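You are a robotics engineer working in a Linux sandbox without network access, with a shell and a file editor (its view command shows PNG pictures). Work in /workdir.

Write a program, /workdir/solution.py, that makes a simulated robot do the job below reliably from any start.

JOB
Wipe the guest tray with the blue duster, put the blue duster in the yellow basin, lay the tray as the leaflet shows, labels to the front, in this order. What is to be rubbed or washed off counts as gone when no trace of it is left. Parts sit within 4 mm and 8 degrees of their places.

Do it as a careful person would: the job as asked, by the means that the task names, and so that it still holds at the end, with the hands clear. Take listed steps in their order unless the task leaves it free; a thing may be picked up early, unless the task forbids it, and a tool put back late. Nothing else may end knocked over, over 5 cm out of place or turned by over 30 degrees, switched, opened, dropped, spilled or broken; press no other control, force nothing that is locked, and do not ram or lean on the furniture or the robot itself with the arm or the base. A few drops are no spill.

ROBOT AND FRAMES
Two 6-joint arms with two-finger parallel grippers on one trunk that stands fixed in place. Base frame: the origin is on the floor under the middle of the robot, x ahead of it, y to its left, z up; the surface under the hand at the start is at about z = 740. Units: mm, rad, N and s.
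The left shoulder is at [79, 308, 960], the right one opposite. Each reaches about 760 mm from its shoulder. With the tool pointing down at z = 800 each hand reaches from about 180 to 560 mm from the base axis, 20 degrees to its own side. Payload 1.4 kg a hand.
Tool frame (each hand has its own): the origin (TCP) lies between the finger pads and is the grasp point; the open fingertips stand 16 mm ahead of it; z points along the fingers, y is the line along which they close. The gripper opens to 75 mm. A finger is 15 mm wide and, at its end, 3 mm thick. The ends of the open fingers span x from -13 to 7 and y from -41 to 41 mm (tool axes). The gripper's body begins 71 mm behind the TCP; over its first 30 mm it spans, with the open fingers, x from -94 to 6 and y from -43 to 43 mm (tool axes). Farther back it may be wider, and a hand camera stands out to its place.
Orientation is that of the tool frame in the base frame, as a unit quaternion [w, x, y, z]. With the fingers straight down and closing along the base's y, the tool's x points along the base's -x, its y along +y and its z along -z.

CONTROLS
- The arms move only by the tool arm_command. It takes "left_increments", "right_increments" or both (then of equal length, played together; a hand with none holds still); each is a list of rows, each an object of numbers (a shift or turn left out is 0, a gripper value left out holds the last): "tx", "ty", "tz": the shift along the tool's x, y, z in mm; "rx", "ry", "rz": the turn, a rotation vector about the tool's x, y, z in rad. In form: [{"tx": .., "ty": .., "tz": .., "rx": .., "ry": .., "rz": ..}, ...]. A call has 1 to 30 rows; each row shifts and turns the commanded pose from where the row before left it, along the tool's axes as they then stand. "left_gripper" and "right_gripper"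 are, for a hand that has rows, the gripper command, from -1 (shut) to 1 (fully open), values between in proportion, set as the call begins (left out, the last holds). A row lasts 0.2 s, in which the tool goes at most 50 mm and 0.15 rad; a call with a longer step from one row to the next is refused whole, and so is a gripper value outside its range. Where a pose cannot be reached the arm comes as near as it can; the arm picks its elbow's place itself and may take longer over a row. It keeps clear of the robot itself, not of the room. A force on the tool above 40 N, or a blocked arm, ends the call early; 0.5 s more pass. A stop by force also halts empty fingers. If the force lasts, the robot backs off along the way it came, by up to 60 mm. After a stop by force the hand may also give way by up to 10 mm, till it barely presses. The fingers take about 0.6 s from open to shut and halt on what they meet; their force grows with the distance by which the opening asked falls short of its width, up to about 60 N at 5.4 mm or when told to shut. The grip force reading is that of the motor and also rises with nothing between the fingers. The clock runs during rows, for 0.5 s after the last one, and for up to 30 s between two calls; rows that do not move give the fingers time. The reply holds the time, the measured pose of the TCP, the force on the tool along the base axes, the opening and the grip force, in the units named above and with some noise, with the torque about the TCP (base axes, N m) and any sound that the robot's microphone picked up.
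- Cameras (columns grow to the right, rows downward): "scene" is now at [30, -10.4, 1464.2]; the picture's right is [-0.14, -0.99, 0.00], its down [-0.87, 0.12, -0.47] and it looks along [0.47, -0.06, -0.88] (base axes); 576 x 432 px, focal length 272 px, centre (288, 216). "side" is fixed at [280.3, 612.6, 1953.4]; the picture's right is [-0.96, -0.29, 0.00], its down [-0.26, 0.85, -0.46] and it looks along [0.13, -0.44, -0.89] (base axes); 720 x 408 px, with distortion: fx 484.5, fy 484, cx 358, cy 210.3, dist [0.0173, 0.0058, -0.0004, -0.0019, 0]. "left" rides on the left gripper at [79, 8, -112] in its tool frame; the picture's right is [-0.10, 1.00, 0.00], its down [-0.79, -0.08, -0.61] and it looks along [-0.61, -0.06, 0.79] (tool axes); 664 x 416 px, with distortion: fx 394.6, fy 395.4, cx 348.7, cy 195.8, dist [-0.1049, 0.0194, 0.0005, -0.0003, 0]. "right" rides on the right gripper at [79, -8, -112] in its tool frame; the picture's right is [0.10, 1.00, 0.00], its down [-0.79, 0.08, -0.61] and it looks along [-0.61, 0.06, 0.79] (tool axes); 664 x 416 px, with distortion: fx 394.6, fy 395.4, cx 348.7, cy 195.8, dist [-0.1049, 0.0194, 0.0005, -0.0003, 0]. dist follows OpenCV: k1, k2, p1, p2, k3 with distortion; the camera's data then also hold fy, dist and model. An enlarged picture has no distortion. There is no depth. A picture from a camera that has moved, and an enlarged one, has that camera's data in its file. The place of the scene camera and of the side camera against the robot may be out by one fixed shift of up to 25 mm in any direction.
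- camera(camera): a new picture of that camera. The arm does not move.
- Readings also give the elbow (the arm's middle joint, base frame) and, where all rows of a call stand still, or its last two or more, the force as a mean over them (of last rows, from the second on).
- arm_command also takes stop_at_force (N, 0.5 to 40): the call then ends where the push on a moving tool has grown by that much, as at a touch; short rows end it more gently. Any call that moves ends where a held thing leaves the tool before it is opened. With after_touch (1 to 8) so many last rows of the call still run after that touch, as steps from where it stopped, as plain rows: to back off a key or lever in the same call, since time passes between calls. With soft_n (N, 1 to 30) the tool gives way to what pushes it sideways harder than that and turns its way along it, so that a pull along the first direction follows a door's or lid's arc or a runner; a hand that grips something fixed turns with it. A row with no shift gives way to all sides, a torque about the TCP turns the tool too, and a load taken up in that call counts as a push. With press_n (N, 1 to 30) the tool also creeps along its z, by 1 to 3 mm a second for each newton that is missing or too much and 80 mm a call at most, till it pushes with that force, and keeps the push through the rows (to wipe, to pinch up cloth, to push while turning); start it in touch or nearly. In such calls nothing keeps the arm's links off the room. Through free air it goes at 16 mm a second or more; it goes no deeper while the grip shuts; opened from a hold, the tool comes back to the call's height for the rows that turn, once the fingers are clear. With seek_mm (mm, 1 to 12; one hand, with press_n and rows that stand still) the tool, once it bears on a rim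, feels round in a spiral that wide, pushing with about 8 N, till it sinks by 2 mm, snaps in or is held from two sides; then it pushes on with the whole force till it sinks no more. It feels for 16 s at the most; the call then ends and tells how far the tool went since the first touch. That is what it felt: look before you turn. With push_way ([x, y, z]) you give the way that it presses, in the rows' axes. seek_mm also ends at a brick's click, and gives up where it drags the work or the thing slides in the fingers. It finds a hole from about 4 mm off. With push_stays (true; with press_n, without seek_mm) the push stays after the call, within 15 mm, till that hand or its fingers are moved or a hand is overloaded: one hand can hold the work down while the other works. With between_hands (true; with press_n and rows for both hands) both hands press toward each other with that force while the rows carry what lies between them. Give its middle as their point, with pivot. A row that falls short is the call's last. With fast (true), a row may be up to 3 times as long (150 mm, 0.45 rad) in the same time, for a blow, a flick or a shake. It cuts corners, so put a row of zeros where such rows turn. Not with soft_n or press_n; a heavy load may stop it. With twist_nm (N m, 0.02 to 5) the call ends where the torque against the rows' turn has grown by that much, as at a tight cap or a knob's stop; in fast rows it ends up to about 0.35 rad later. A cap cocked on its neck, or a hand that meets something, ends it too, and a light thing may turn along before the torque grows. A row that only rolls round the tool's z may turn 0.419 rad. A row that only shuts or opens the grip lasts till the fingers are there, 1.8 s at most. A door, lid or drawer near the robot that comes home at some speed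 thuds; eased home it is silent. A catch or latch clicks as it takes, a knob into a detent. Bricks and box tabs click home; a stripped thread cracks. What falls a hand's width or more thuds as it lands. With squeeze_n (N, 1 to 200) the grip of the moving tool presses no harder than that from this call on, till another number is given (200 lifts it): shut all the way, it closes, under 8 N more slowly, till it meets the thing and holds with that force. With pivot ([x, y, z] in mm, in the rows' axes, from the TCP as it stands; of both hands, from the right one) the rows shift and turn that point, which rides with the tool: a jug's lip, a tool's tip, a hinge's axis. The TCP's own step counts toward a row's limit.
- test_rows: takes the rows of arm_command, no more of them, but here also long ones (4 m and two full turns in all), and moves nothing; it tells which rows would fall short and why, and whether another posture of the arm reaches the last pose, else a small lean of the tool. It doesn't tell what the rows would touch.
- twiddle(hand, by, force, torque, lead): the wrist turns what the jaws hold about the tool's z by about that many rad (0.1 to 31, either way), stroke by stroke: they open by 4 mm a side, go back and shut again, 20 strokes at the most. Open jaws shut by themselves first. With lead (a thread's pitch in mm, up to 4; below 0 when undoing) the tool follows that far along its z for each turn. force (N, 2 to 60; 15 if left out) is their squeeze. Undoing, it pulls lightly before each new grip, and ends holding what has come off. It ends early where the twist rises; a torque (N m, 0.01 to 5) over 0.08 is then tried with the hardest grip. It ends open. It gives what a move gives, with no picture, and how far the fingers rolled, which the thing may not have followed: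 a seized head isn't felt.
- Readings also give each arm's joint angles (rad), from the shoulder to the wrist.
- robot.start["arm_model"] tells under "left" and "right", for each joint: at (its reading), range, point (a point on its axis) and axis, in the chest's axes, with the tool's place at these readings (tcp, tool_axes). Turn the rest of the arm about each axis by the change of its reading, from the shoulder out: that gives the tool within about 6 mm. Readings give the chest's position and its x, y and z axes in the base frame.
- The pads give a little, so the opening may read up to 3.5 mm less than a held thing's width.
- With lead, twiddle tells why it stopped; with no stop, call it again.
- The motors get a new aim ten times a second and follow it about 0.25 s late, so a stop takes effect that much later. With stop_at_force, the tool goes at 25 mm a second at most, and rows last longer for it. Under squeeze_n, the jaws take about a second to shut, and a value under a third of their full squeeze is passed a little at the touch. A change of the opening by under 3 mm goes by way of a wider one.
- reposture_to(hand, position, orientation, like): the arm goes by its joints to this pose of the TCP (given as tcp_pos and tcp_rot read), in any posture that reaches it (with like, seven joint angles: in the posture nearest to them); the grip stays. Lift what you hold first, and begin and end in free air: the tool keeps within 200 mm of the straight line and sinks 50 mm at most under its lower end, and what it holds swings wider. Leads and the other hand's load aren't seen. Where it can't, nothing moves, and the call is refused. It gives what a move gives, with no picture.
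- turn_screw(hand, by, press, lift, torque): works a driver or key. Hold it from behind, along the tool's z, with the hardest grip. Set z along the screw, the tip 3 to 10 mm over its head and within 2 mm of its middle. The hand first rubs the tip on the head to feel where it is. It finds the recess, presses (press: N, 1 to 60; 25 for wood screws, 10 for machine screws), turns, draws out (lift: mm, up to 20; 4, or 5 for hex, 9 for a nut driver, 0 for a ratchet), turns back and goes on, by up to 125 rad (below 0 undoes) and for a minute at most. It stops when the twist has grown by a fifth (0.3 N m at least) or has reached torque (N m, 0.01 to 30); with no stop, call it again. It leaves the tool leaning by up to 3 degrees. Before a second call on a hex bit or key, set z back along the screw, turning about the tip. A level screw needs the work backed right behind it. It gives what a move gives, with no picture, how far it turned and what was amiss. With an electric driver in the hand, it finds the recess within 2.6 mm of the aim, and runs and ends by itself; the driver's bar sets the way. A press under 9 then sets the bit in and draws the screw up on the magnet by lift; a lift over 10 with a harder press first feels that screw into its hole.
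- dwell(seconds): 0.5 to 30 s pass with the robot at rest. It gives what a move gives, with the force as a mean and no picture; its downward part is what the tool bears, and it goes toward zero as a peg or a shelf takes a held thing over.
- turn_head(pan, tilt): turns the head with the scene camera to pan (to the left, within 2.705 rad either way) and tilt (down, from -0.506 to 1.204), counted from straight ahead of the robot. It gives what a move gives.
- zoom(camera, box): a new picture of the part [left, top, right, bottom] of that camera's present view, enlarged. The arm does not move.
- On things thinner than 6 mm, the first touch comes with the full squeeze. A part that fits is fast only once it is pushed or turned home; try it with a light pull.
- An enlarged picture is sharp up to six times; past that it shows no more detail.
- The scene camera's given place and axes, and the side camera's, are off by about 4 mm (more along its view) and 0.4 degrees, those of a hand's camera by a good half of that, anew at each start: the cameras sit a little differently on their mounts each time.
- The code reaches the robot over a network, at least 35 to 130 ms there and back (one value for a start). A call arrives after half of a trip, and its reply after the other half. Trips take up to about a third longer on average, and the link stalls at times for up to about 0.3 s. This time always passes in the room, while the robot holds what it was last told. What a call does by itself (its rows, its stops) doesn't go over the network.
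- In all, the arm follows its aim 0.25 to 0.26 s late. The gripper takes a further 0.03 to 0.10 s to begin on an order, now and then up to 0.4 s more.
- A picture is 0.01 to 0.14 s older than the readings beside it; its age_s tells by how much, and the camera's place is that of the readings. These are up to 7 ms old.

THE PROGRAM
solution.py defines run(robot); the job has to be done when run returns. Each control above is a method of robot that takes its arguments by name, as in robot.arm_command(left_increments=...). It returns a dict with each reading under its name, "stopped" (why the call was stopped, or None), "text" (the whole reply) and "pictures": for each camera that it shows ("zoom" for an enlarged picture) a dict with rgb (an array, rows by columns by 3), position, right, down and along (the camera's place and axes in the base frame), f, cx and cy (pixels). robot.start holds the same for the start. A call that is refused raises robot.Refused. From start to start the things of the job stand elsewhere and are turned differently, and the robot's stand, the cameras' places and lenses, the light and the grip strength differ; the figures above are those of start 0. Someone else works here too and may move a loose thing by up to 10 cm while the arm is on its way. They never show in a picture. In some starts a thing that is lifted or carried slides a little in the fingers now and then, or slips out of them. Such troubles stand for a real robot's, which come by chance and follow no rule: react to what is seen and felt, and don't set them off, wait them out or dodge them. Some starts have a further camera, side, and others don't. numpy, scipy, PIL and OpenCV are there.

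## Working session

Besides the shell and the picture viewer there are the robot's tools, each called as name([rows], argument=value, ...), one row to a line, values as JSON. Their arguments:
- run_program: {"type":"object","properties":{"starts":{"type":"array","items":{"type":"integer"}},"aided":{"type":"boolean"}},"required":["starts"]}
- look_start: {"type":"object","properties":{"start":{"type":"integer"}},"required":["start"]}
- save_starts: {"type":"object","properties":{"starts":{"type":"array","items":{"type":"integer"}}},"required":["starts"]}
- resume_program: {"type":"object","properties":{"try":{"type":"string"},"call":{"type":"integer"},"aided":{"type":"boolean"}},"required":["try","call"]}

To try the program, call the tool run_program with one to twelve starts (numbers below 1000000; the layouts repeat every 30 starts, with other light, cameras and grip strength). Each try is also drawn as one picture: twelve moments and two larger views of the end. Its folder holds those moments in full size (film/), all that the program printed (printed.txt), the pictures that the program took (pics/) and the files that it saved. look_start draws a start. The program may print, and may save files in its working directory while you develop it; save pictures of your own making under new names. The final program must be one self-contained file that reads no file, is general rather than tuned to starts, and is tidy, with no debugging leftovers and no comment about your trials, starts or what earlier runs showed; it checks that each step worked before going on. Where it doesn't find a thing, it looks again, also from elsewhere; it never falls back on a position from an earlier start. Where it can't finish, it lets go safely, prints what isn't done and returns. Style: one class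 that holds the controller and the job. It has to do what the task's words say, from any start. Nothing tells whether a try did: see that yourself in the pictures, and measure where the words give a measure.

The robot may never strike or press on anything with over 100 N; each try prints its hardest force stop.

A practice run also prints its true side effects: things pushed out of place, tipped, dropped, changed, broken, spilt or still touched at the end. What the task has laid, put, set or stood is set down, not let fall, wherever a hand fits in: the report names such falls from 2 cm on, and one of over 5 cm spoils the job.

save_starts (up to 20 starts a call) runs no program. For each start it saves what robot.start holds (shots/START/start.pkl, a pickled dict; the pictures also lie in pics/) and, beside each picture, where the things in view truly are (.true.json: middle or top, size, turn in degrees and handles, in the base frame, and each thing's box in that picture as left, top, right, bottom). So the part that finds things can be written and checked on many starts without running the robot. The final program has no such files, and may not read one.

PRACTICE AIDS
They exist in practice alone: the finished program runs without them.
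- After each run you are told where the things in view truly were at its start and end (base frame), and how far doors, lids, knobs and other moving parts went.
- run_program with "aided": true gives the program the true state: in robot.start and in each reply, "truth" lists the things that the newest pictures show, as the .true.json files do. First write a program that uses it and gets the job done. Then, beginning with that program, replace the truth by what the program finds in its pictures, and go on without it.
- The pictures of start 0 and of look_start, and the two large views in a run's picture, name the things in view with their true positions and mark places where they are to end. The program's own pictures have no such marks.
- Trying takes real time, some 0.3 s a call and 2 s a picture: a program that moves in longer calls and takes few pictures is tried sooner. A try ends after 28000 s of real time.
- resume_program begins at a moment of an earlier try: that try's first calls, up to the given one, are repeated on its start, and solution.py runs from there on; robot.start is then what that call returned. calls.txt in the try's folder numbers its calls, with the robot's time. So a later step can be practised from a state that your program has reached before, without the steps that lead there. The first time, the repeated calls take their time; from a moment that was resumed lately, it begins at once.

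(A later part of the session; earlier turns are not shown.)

```bash
cd /workdir && wc -l dev/*.py && ls runs | tail -8 && ls runs/018_start1 | head -30
```

```text
   161 dev/arm.py
    73 dev/cloth.py
   215 dev/ctl.py
   220 dev/ctl_lay.py
    99 dev/ctl_wipe.py
    24 dev/data.py
   120 dev/debug.py
   232 dev/detect.py
    99 dev/geom.py
    41 dev/kin.py
     8 dev/labels.py
     6 dev/load.py
   182 dev/parts.py
   339 dev/plan.py
   107 dev/shapes.py
    81 dev/track.py
   205 dev/vision.py
    21 dev/viz.py
  2233 total
014_start27
014_start28
014_start29
015_start9
016_start9
017_start9
018_start1
018_start9
calls.txt
film
film.png
pics
printed.txt
solution.py
trace.txt
v001_scene.jpg
v001_scene.pkl
v002_scene.jpg
v002_scene.pkl
v003_right_.jpg
v003_right_.pkl
v004_right_.jpg
v004_right_.pkl
v005_right_.jpg
v005_right_.pkl
v006_right_duster.jpg
v006_right_duster.pkl
v007_right_duster.jpg
v007_right_duster.pkl
v008_right_duster.jpg
v008_right_duster.pkl
v009_right_duster.jpg
v009_right_duster.pkl
v010_right_duster.jpg
v010_right_duster.pkl
v011_right_duster.jpg
v011_right_duster.pkl
v012_right_duster.jpg
```

```bash
cd /workdir && cat dev/ctl.py
```

```text
# ---------------------------------------------------------------- the controller

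ROW_KEYS = ("tx", "ty", "tz", "rx", "ry", "rz")


class GuestTray:
    """Controls the two arms and the cameras, and does the job with them."""

    def __init__(self, robot):
        self.robot = robot
        self.arms = [make_arm(name, robot.start) for name in SIDES]
        self.things = make_things()
        self.tray, self.basin, self.duster = (self.things[name] for name in ("tray", "basin", "duster"))
        self.parts = [self.things[row[0]] for row in LAYOUT]
        self.head = self.region = None

    def standing(self, *without):
        """The things whose places are known and that no hand holds."""
        without = [id(thing) for thing in (*without, *(arm.held for arm in self.arms))]
        return [thing for thing in self.things.values() if thing.T is not None and id(thing) not in without]

    def obstacles(self, *without):
        return self.standing(*without) + [PLATE]

    # ------------------------------------------------------------ moving

    def note(self, reply):
        for arm in self.arms:
            note_joints(arm, read_joints(reply, arm.name))
            arm.gap = reply[arm.name + "_finger_gap"]
        return reply

    def send(self, arm, poses, opening=None, **options):
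        """Commands a run of poses, one row each, and tells whether the arm was let finish it."""
        rows = []
        for T in poses:
            for step in tool_line(arm.command, T, 48.0, 0.145):
                rows.append(dict(zip(ROW_KEYS, row_between(arm.command, step).tolist())))
                arm.command = step
        if opening is not None:
            arm.opening = float(np.clip(opening, 0, FULL_OPENING))
            options[arm.name + "_gripper"] = 2 * arm.opening / FULL_OPENING - 1
        for first in range(0, len(rows), 30):
            options[arm.name + "_increments"] = rows[first:first + 30]
            reply = self.note(self.robot.arm_command(**options))
            if reply["stopped"] or "out of reach" in reply["text"]:
                break
        else:
            if np.linalg.norm(arm.command[:3, 3] - tool_pose(arm.side, arm.q)[:3, 3]) < 35:
                return True
        arm.command, arm.in_step = tool_pose(arm.side, arm.q + arm.sag), False
        return False

    def get_in_step(self, arm):
        """Makes the commanded pose known again, after the robot has changed it by itself."""
        T = tool_pose(arm.side, arm.q + arm.sag)
        x, y, z, w = Rotation.from_matrix(T[:3, :3]).as_quat().tolist()
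        self.note(self.robot.reposture_to(hand=arm.name, position=T[:3, 3].tolist(), orientation=[w, x, y, z]))
        arm.command, arm.in_step = T, True

    def follow(self, arm, legs, speed=180.0, free=True, **options):
        """Moves along paths of readings, one after another. In free air, the arm's sag is learnt."""
        steps = [arm.q[None]]
        for leg in legs:
            if len(leg) and np.abs(leg - steps[-1][-1]).max() > 0.0015:
                steps.append(paced(arm.side, np.vstack([steps[-1][-1], leg]), speed))
        aims, way = aims_for(arm, np.vstack(steps[1:] or steps))
        finished = self.send(arm, tool_pose(arm.side, aims), **options)
        if finished and free and arm.in_step:
            arm.sag += 0.25 * np.abs(way) * np.clip(aims[-1] - way * FRICTION - arm.sag - arm.q, -0.012, 0.012)
        return finished

    def line(self, arm, T, speed=90.0, **options):
        """Moves the tool straight towards a pose, as far as the arm reaches."""
        return self.follow(arm, [reachable_part(arm, tool_line(true_tool(arm), T, 8.0, 0.05))], speed, **options)

    def rise(self, arm, level=CLEAR_HEIGHT):
        """Lifts the hand and its load straight up, above a level."""
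        if underside(arm, arm.q) < level - 3:
            self.follow(arm, [ascent(arm, arm.q, level)], 110.0, free=False)
        if not arm.in_step:
            self.get_in_step(arm)

    def travel(self, arm, goal, **options):
        """Takes the arm, over all things, to these readings; the other arm makes way first."""
        for other in self.arms:
            if other is not arm:
                self.park(other)
        if not arm.in_step:
            self.rise(arm)
        out = self.parking_way(arm)[::-1] if arm.parked else arm.q[None]
        arm.parked = False
        up, over, down = route(arm, out[-1], goal, self.obstacles())
        legs = [np.vstack([out, up]), over, down]
        return self.follow(arm, [np.vstack(legs[:2]), down] if len(out) > 1 else legs, **options)

    @staticmethod
    def parking_way(arm):
        """Out of the head's view, with the arm drawn in while it passes the side."""
        return np.array([TUCKED - [0.6, 0, 0, 0, 0, 0], TUCKED, PARKED]) * [arm.side, 1, 1, 1, 1, 1]

    def park(self, arm):
        for _ in range(3):
            if not arm.parked:
                if not arm.in_step:
                    self.rise(arm)
                way = self.parking_way(arm)
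                up, over, down = route(arm, arm.q, way[0], self.obstacles())
                arm.parked = self.follow(arm, [up, np.vstack([over, down, way])], 210.0)

    def settle(self, arm, goal, point, weights, tries=4):
        """Moves the fewest joints till the weighted miss, at a point of the tool, is below one."""
        for attempt in range(tries):
            tool = true_tool(arm)
            at = apply(tool, point)
            miss = weights @ np.r_[apply(goal, point) - at, between(tool, goal)[3:]]
            if np.linalg.norm(miss) < 1:
                return attempt
            step = least_joints(weights @ joint_rates(arm.side, arm.q, at), miss)
            if not self.follow(arm, [np.clip(arm.q + step, JOINT_LOW, JOINT_HIGH)[None]], 60.0):
                break
        return tries

    def set_fingers(self, arm, opening, **options):
        self.send(arm, [arm.command] * 2, opening, **options)

    # ------------------------------------------------------------ seeing

    def overview(self, points=None):
        """An enlarged picture from the head, put together from tiles, of these points or the table."""
        size, tile = np.array(self.head.rgb.shape[1::-1]), np.array([144, 108])
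        low, high = np.array([0, 45]), np.array([size[0], 369])
        if points is not None:
            pixels = np.clip(project(self.head, points)[0], 0, size)
            low, high = pixels.min(0), pixels.max(0)
        counts = np.maximum(np.ceil((high - low) / tile), 1).astype(int)
        corner = np.clip((low + high - counts * tile) // 2, 0, size - counts * tile).astype(int)
        tiles = [[self.robot.zoom(camera="scene", box=np.r_[corner + tile * (i, j), corner + tile * (i + 1, j + 1)].tolist())
                  ["pictures"]["zoom"] for i in range(counts[0])] for j in range(counts[1])]
        rgb = np.vstack([np.hstack([picture["rgb"] for picture in row]) for row in tiles])
        return make_view({**tiles[0][0], "rgb": rgb}, self.head.T)

    def look(self, arm, *unsure):
        """A picture from the hand, placed by the things in it, apart from those given as unsure."""
        rows, columns = self.robot.start["pictures"][arm.name]["rgb"].shape[:2]
        view = make_view(self.robot.zoom(camera=arm.name, box=[0, 0, columns, rows])["pictures"]["zoom"], None)
        view.screens = self.standing() + [PLATE, Record(T=true_tool(arm), shape=hand_shape(arm.gap))]
        if arm.held is not None:
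            view.screens.append(Record(T=true_tool(arm) @ arm.grip, shape=arm.held.shape))
        view.agreement = locate_camera(arm, view, self.standing(*unsure), view.screens)
        return view

    def calibrate(self, arm):
        """Looks at the tray with the wrist turned in several ways, to learn the arm's errors."""
        places = apply(self.tray.T, [[x, y, 0] for x in (-130, 0, 130) for y in (-80, 0, 80)])
        place = min(places, key=lambda place: abs(radius_from(arm, place) - 340) - place[0] / 4)
        for tilt, spin in ((0.0, 1.2), (0.45, 0.0), (0.0, -1.2)):
            swing = np.arctan2(place[1] - 300 * arm.side, place[0] - 60)
            tool = pose(rz(swing) @ ry(np.pi - tilt) @ rz(spin), place)
            self.travel(arm, viewpoint(arm, tool, place, arm.gap, self.obstacles()))
            self.look(arm)
        arm.calibrated = True

    def sight(self, arm, thing, shift=3.0):
        """Looks at a standing thing from the hand, corrects its pose, and tells whether it is there."""
        view = self.look(arm, thing)
        if thing is self.duster:
            return duster_share(view, thing) > 0.6
        result = fit_level(view, thing, view.screens, shift, shift / 40)
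        if result.count > 20 and result.support > 0.55 * thing.shape.crisp:
            thing.T = result.motion @ thing.T
            read_label(view, thing, view.screens)
            return True
        return False

    def first_survey(self):
        """Turns the head to the table, corrects its camera by the tray, and finds everything."""
        for arm in self.arms:
            self.park(arm)
        self.robot.turn_head(pan=0.1 + 0.4 * self.robot.start["head pan, tilt"][0], tilt=1.05)
        picture = self.robot.camera(camera="scene")["pictures"]["scene"]
        self.head = make_view(picture, given_pose(picture))
        view = self.overview()
        find_tray(view, colour_maps(view, table_colour(view)), self.tray)
        self.head.T = view.T
        find_leaflet(view, self.things["leaflet"])
        self.survey(view)
        corners = np.vstack([apply(thing.T, thing.shape.skin[:, :3])[:, :2] for thing in self.standing()])
        self.region = ConvexHull(corners).equations

    def survey(self, view=None):
        """Checks from the head that everything is where it is thought to be, and finds what is not."""
        if view is None:
            for arm in self.arms:
                self.park(arm)
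            view = self.overview()
        for thing in self.standing(self.duster, self.things["leaflet"]):
            result = fit_level(view, thing, self.obstacles(), 2.0, 0.03)
            if result.count > 25 and result.support < 0.55 * thing.shape.crisp:
                thing.T = None
            elif np.linalg.norm(result.step[:3]) > 3.5 or thing is self.tray:
                thing.T = result.motion @ thing.T
        maps = colour_maps(view, table_colour(view))
        if self.tray.T is None:
            find_tray(view, maps, self.tray)
        for group, tumbled in (([self.basin], False), (self.parts, False), (self.parts, True)):
            missing = [thing for thing in group if thing.T is None]
            if missing:
                find(view, maps, missing, self.standing(self.duster), tumbled)
        self.duster.T = find_duster(view, self.standing())
        for thing in self.standing():
            read_label(view, thing, self.obstacles())
        return view
```

```bash
cd /workdir && cat dev/ctl_lay.py dev/ctl_wipe.py
```

```text
    # ------------------------------------------------------------ taking and putting

    def in_hand(self, arm):
        """The grasp that the arm has, in the form of grasps to choose from."""
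        return Record(tools=true_tool(arm)[None], grips=arm.grip[None], widths=np.array([arm.gap]),
                      openings=np.array([arm.gap]), costs=np.zeros(1))

    def still_holds(self, arm):
        """Whether the fingers still rest on the thing; if not, its place is no longer known."""
        if arm.held and arm.gap < 0.6 * arm.width:
            arm.held.T, arm.held = None, None
        return arm.held is not None

    def approach(self, thing, move):
        """Brings the open hand over a thing, looking twice; false if that is not as it was planned for."""
        arm, planned, turns = move.arm, thing.T, label_turns(thing)
        if not arm.calibrated:
            self.calibrate(arm)
        top = apply(thing.T, thing.shape.skin[:, :3])[:, 2].max()
        for near in (False, True):
            tool = thing.T @ inv(planned) @ move.tool
            if near:
                q = readings_for(arm, tool)
                level = underside(arm, q) + top + 22 - tool[2, 3]
                arrived = joint_room(q) > -0.02 and self.travel(arm, ascent(arm, q, level)[-1], opening=move.opening)
            else:
                arrived = self.travel(arm, viewpoint(arm, tool, middle_of(thing), arm.gap, self.obstacles()))
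            if not arrived:
                return None
            if not self.sight(arm, thing):
                thing.T = None
                return None
            if (np.linalg.norm(thing.T[:3, 3] - planned[:3, 3]) > 6
                    or abs(wrap(label_turns(thing)[0] - turns[0])) > 0.3):
                return None
        return thing.T @ inv(planned)

    def take(self, thing, move):
        """Closes the hand on a thing, and tells whether it has it."""
        arm, correction = move.arm, self.approach(thing, move)
        if correction is None:
            return False
        tool = correction @ move.tool
        if thing is self.duster:
            self.line(arm, shifted(tool, -4 * UP), 60.0, free=False)
        elif self.line(arm, tool, 70.0):
            self.settle(arm, tool, PAD, np.diag(1 / np.array([2.2, 2.2, 2.2, 0.05, 0.05, 0.05])), 3)
        else:
            self.rise(arm)
            return False
        self.set_fingers(arm, 0.0, squeeze_n=thing.shape.squeeze)
        width = 10.0 if thing is self.duster else move.width
        if not 0.6 * width - 1 < arm.gap < width + 8:
            self.set_fingers(arm, move.opening)
            self.rise(arm)
            thing.T = None
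            return False
        miss = inv(true_tool(arm)) @ tool
        arm.held, arm.width = thing, arm.gap
        arm.grip = arm.first_grip = pose(ry(rotvec(miss[:3, :3])[1]), miss[:3, 3] * [1, 0, 1]) @ move.grip
        return True

    def fit_grip(self, arm, view):
        """Finds in the hand's picture how the thing sits between the fingers."""
        tool, results = true_tool(arm), []
        axes = np.kron(np.eye(2), tool[:3, :3])
        for prior in (spread(1.2, 1.2, 1.0, 0.012, 0.02, 0.02), spread(6, 1.5, 7, 0.02, 0.16, 0.03)):
            trial = Record(shape=arm.held.shape, T=tool @ arm.first_grip)
            results.append(fit(view, [trial], view.screens[:-1], apply(tool, PAD), axes @ prior @ axes.T))
        slid = results[1].support > max(results[0].support + 0.1, 0.6 * arm.held.shape.crisp)
        arm.grip = inv(tool) @ results[int(slid)].motion @ tool @ arm.first_grip
        if slid:
            arm.first_grip = arm.grip
        arm.held.T = tool @ arm.grip
        read_label(view, arm.held, view.screens[:-1])
        return results

    def inspect(self, arm, holder):
        """Looks at the held thing and at what it is to go into; false if the latter is not there."""
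        if arm.held is self.duster:
            return True
        loose = holder is not None and holder is not self.tray
        view = self.look(arm, *[holder] * loose)
        self.fit_grip(arm, view)
        if loose:
            result = fit_level(view, holder, view.screens, 1.5, 0.02)
            if result.count > 20 and result.support < 0.45 * holder.shape.crisp:
                return False
            holder.T = result.motion @ holder.T
        return True

    def enter(self, arm, target, holder, depth):
        """Lowers the held thing just past the rim of its place, and tells whether it went in.

        The last bit is done by the shoulder alone, whose arc can be aimed much more surely.
        """
        shape = arm.held.shape
        for _ in range(6):
            if not self.inspect(arm, holder):
                return None
            mouth = readings_for(arm, shifted(target(), depth * UP) @ inv(arm.grip))
            if not joint_room(mouth) > -0.03:
                return None
            arc = joint_rates(arm.side, mouth, target()[:3, 3] + depth * UP)[:3, 1]
            sink = np.array([0, -1 / arc[2], 0, 0, 0, 0])
            weights = np.diag(1 / np.array([0.45 * shape.play, 0.45 * shape.play, 2.0, 0.03, 0.03, 0.02]))
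            weights[:2, 2] = -weights[0, 0] * arc[:2] / arc[2]
            if self.settle(arm, true_tool(arm, mouth - 5.5 * sink), arm.grip[:3, 3], weights) == 0:
                break
        above = apply(true_tool(arm), arm.grip[:3, 3])[2] - target()[2, 3] - depth
        self.follow(arm, [(arm.q + (above + 4.5) * sink)[None]], 30.0, free=False)
        self.line(arm, shifted(target(), max(depth - 11, 0) * UP) @ inv(arm.grip), 40.0, free=False)
        return apply(true_tool(arm), arm.grip[:3, 3])[2] < target()[2, 3] + depth - 5

    def put(self, move):
        """Carries the held thing to the move's target and sets it down; false if it is still held."""
        arm, thing = move.arm, move.arm.held
        holder = thing.holder if move.kind == "lay" else None
        offset = inv(home_pose(thing)) @ move.target if holder else None

        def target():
            return home_pose(thing) @ offset if holder else move.target

        def tool_at(height):
            return shifted(target(), height * UP) @ inv(arm.grip)

        depth = rise_over(target(), thing.shape, [holder]) if holder and holder is not self.tray else 0.0
        q = readings_for(arm, tool_at(0))
        arrived = self.travel(arm, ascent(arm, q, underside(arm, q) + depth + 22)[-1])
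        if not self.still_holds(arm) or not arrived:
            return False
        for _ in range(5 if depth > 6 else 0):
            entered = self.enter(arm, target, holder, depth)
            if entered:
                break
            self.line(arm, shifted(true_tool(arm), 12 * UP), free=False)
            if entered is None or not self.still_holds(arm):
                return False
        else:
            if depth > 6 or not self.inspect(arm, holder):
                return False
            if holder:
                self.line(arm, tool_at(6))
                self.settle(arm, tool_at(6), arm.grip[:3, 3], np.diag(1 / np.array([1.0, 1.0, 2.5, 0.03, 0.03, 0.015])))
                self.inspect(arm, holder)
                self.settle(arm, tool_at(6), arm.grip[:3, 3], np.diag(1 / np.array([1.0, 1.0, 2.5, 0.03, 0.03, 0.015])))
        self.line(arm, tool_at(-1.5 if thing is not self.duster else 3), 45.0, free=False)
        self.let_go(arm, target(), move.release)
        return True

    def let_go(self, arm, T, opening):
        """Opens the hand, lifts it off the thing that now stands at T, and looks whether it does."""
        thing = arm.held
        self.set_fingers(arm, opening)
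        arm.held, thing.T = None, T
        top = apply(T, thing.shape.skin[:, :3])[:, 2].max()
        self.rise(arm, underside(arm, arm.q) + top + 28 - true_tool(arm)[2, 3])
        if not self.sight(arm, thing, 2.0):
            thing.T = None

    def draw(self, thing, move):
        """Slides a thing that the hand has closed on along the table."""
        arm, start = move.arm, true_tool(move.arm)
        way = move.target[:3, 3] - thing.T[:3, 3]
        self.line(arm, shifted(start, 0.15 * way + 2 * UP), 30.0, free=False)
        self.line(arm, shifted(start, way + UP), 50.0, free=False)
        self.let_go(arm, move.target, move.release)

    # ------------------------------------------------------------ laying the tray

    def targets(self, thing):
        """The poses in which a thing sits as the leaflet shows; soap may be let go a little above."""
        poses = home_pose(thing) @ pose(rz(label_turns(thing)))
        return np.vstack([shifted(poses, z * UP) for z in ((0, 3, 6) if thing.shape is SOAP else (0,))])

    def in_place(self, thing, slack=1.0):
        if thing.T is None or thing.holder.T is None or not upright(thing.T):
            return False
        miss = inv(home_pose(thing)) @ thing.T
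        turn = np.abs(wrap(label_turns(thing) - heading(miss))).min()
        return (np.linalg.norm(miss[:2, 3]) < 2.6 * slack and abs(miss[2, 3]) < 7
                and (turn < 0.085 * slack or len(label_turns(thing)) == ROUND))

    def deliver(self, arm, move):
        """Lays what the arm holds in its place, or else sets it down where it can be taken anew."""
        thing = arm.held
        for attempt in range(5):
            if not self.still_holds(arm):
                return
            picks, targets, obstacles = self.in_hand(arm), self.targets(thing), self.obstacles()
            direct = plan_lay([(arm, picks)], thing.shape, targets, obstacles) if attempt < 2 else None
            if move.kind != "lay" or not direct:
                aside = attempt == 0 and move.kind == "set aside" and best_place(
                    arm, thing.shape, picks, move.target[None], obstacles, False)
                direct = aside or plan_aside(self.arms, arm, picks, thing, targets, obstacles, self.region)
            if direct and self.put(direct):
                return

    def lay(self, thing):
        """One step towards having a thing in its place."""
        thing.tries += 1
        if thing.T is None or thing.holder.T is None:
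            self.survey()
            return
        move = plan_move(self.arms, thing, self.targets(thing), self.obstacles(thing), self.region)
        if move and self.take(thing, move):
            if move.kind == "draw":
                self.draw(thing, move)
            else:
                self.deliver(move.arm, move)

    def lay_tray(self):
        for _ in range(3):
            for thing in self.parts:
                while thing.tries < 7 and not self.in_place(thing):
                    self.lay(thing)
            self.survey()
            if all(self.in_place(thing, 1.3) or thing.tries >= 7 for thing in self.parts):
                break

    # ------------------------------------------------------------ wiping

    def move_duster(self, arm, targets):
        """Lays the duster, which the arm holds, down at one of these poses."""
        move = best_place(arm, DUSTER, self.in_hand(arm), targets, self.obstacles(), False)
        if move:
            move.release = 55.0
            self.put(move)

    def fetch_duster(self, arm):
        """Gets the duster into this hand, by way of the tray if only the other arm reaches it."""
        other = self.arms[arm is self.arms[0]]
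        for _ in range(8):
            if arm.held:
                return True
            if other.held:
                spots = apply(self.tray.T, level_grid(((-90, 91), (-45, 46)), 15, TRAY.floor).reshape(-1, 3))
                spot = spots[np.maximum(radius_from(arm, spots), radius_from(other, spots)).argmin()]
                self.move_duster(other, flat(*spot, heading(self.tray.T) + np.arange(24) * np.pi / 12))
                self.duster.T = None
                continue
            if self.duster.T is None:
                self.survey()
            for hand in (arm, other) if self.duster.T is not None else ():
                picks = pick_options(hand, self.duster, self.obstacles(self.duster))
                if picks.costs.min(initial=np.inf) < (3 if hand is arm else np.inf):
                    spins = np.abs(readings_for(hand, picks.tools)[:, 5])
                    self.take(self.duster, move_with(hand, picks, np.argmin(picks.costs + 0.2 * spins)))
                    break
        return False

    def rub(self, arm, patch, R):
        """Rubs over a patch of the tray with the duster, and tells whether that went through."""
        def tools(corners, press):
            return pose(R, apply(self.tray.T, np.c_[corners, np.full(len(corners), RUB_LEVEL - press)]))

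        corners = strokes(patch)
        if not self.travel(arm, readings_for(arm, tools(corners, -28)[0])):
            return self.still_holds(arm) and False
        view = self.look(arm, self.tray)
        result = fit_level(view, self.tray, view.screens, 4.0, 0.02)
        if result.support > 0.6 * TRAY.crisp and np.linalg.norm(result.step[:3]) > 4:
            self.tray.T = result.motion @ self.tray.T
        poses = np.vstack([tools(corners[:1], -28), tools(corners, RUB_PRESS)])
        legs = [reachable_part(arm, tool_line(a, b, 10.0, 0.1)) for a, b in zip(poses, poses[1:])]
        finished = self.follow(arm, legs, 120.0, free=False)
        return self.still_holds(arm) and finished

    def rub_all(self, patches):
        """Shares the patches out between the arms; the one nearer to the basin begins."""
        for patch in patches:
            corners = np.array([[x, y, RUB_LEVEL] for x in np.linspace(patch.low[0], patch.high[0], 4)
                                for y in np.linspace(patch.low[1], patch.high[1], 4)])
            patch.plans = [plan_rub(arm, apply(self.tray.T, corners), self.obstacles(self.duster)) for arm in self.arms]
        first = int(np.argmin([radius_from(arm, self.basin.T[:3, 3]) for arm in self.arms]))
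        for patch in patches:
            patch.hand = first if patch.plans[first].cost < patch.plans[1 - first].cost + 0.7 else 1 - first
        for patch in sorted(patches, key=lambda patch: patch.hand != first):
            arm, plan = self.arms[patch.hand], patch.plans[patch.hand]
            for _ in range(3 if np.isfinite(plan.cost) else 0):
                if self.fetch_duster(arm) and self.rub(arm, patch, plan.R):
                    break

    def duster_in_basin(self):
        if self.duster.T is None or any(arm.held for arm in self.arms):
            return False
        return (np.abs(apply(inv(self.basin.T), self.duster.T[:3, 3])[:2]) < 25).all()

    def stow_duster(self):
        """Puts the duster in the basin, and returns the head's picture that shows it there."""
        arm = min(self.arms, key=lambda arm: radius_from(arm, self.basin.T[:3, 3]))
        for _ in range(4):
            if self.fetch_duster(arm):
                self.move_duster(arm, self.basin.T @ flat(0, 0, BASIN.floor, np.arange(4) * np.pi / 2))
            if not arm.held:
                view = self.survey()
                if self.duster_in_basin():
                    return view
        return None

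    def marks(self):
        view = self.overview(apply(self.tray.T, TRAY.skin[:, :3]))
        return find_marks(view, self.tray, self.obstacles())

    def wipe(self):
        """Wipes the whole floor of the tray, then whatever still shows, and puts the duster away."""
        marks = self.marks()
        patches = [patch_around(np.array([x, y]), np.array([48.0, 46.0]), 1)
                   for x, y in ((90, -40), (90, 40), (0, 40), (0, -40), (-90, -40), (-90, 40))]
        patches += patches_for(marks[marks[:, 2] > 0.25])
        for _ in range(5):
            self.rub_all(patches)
            if self.stow_duster() is None:
                return False
            patches = patches_for(self.marks())
            if not patches:
                return True
        return False
```

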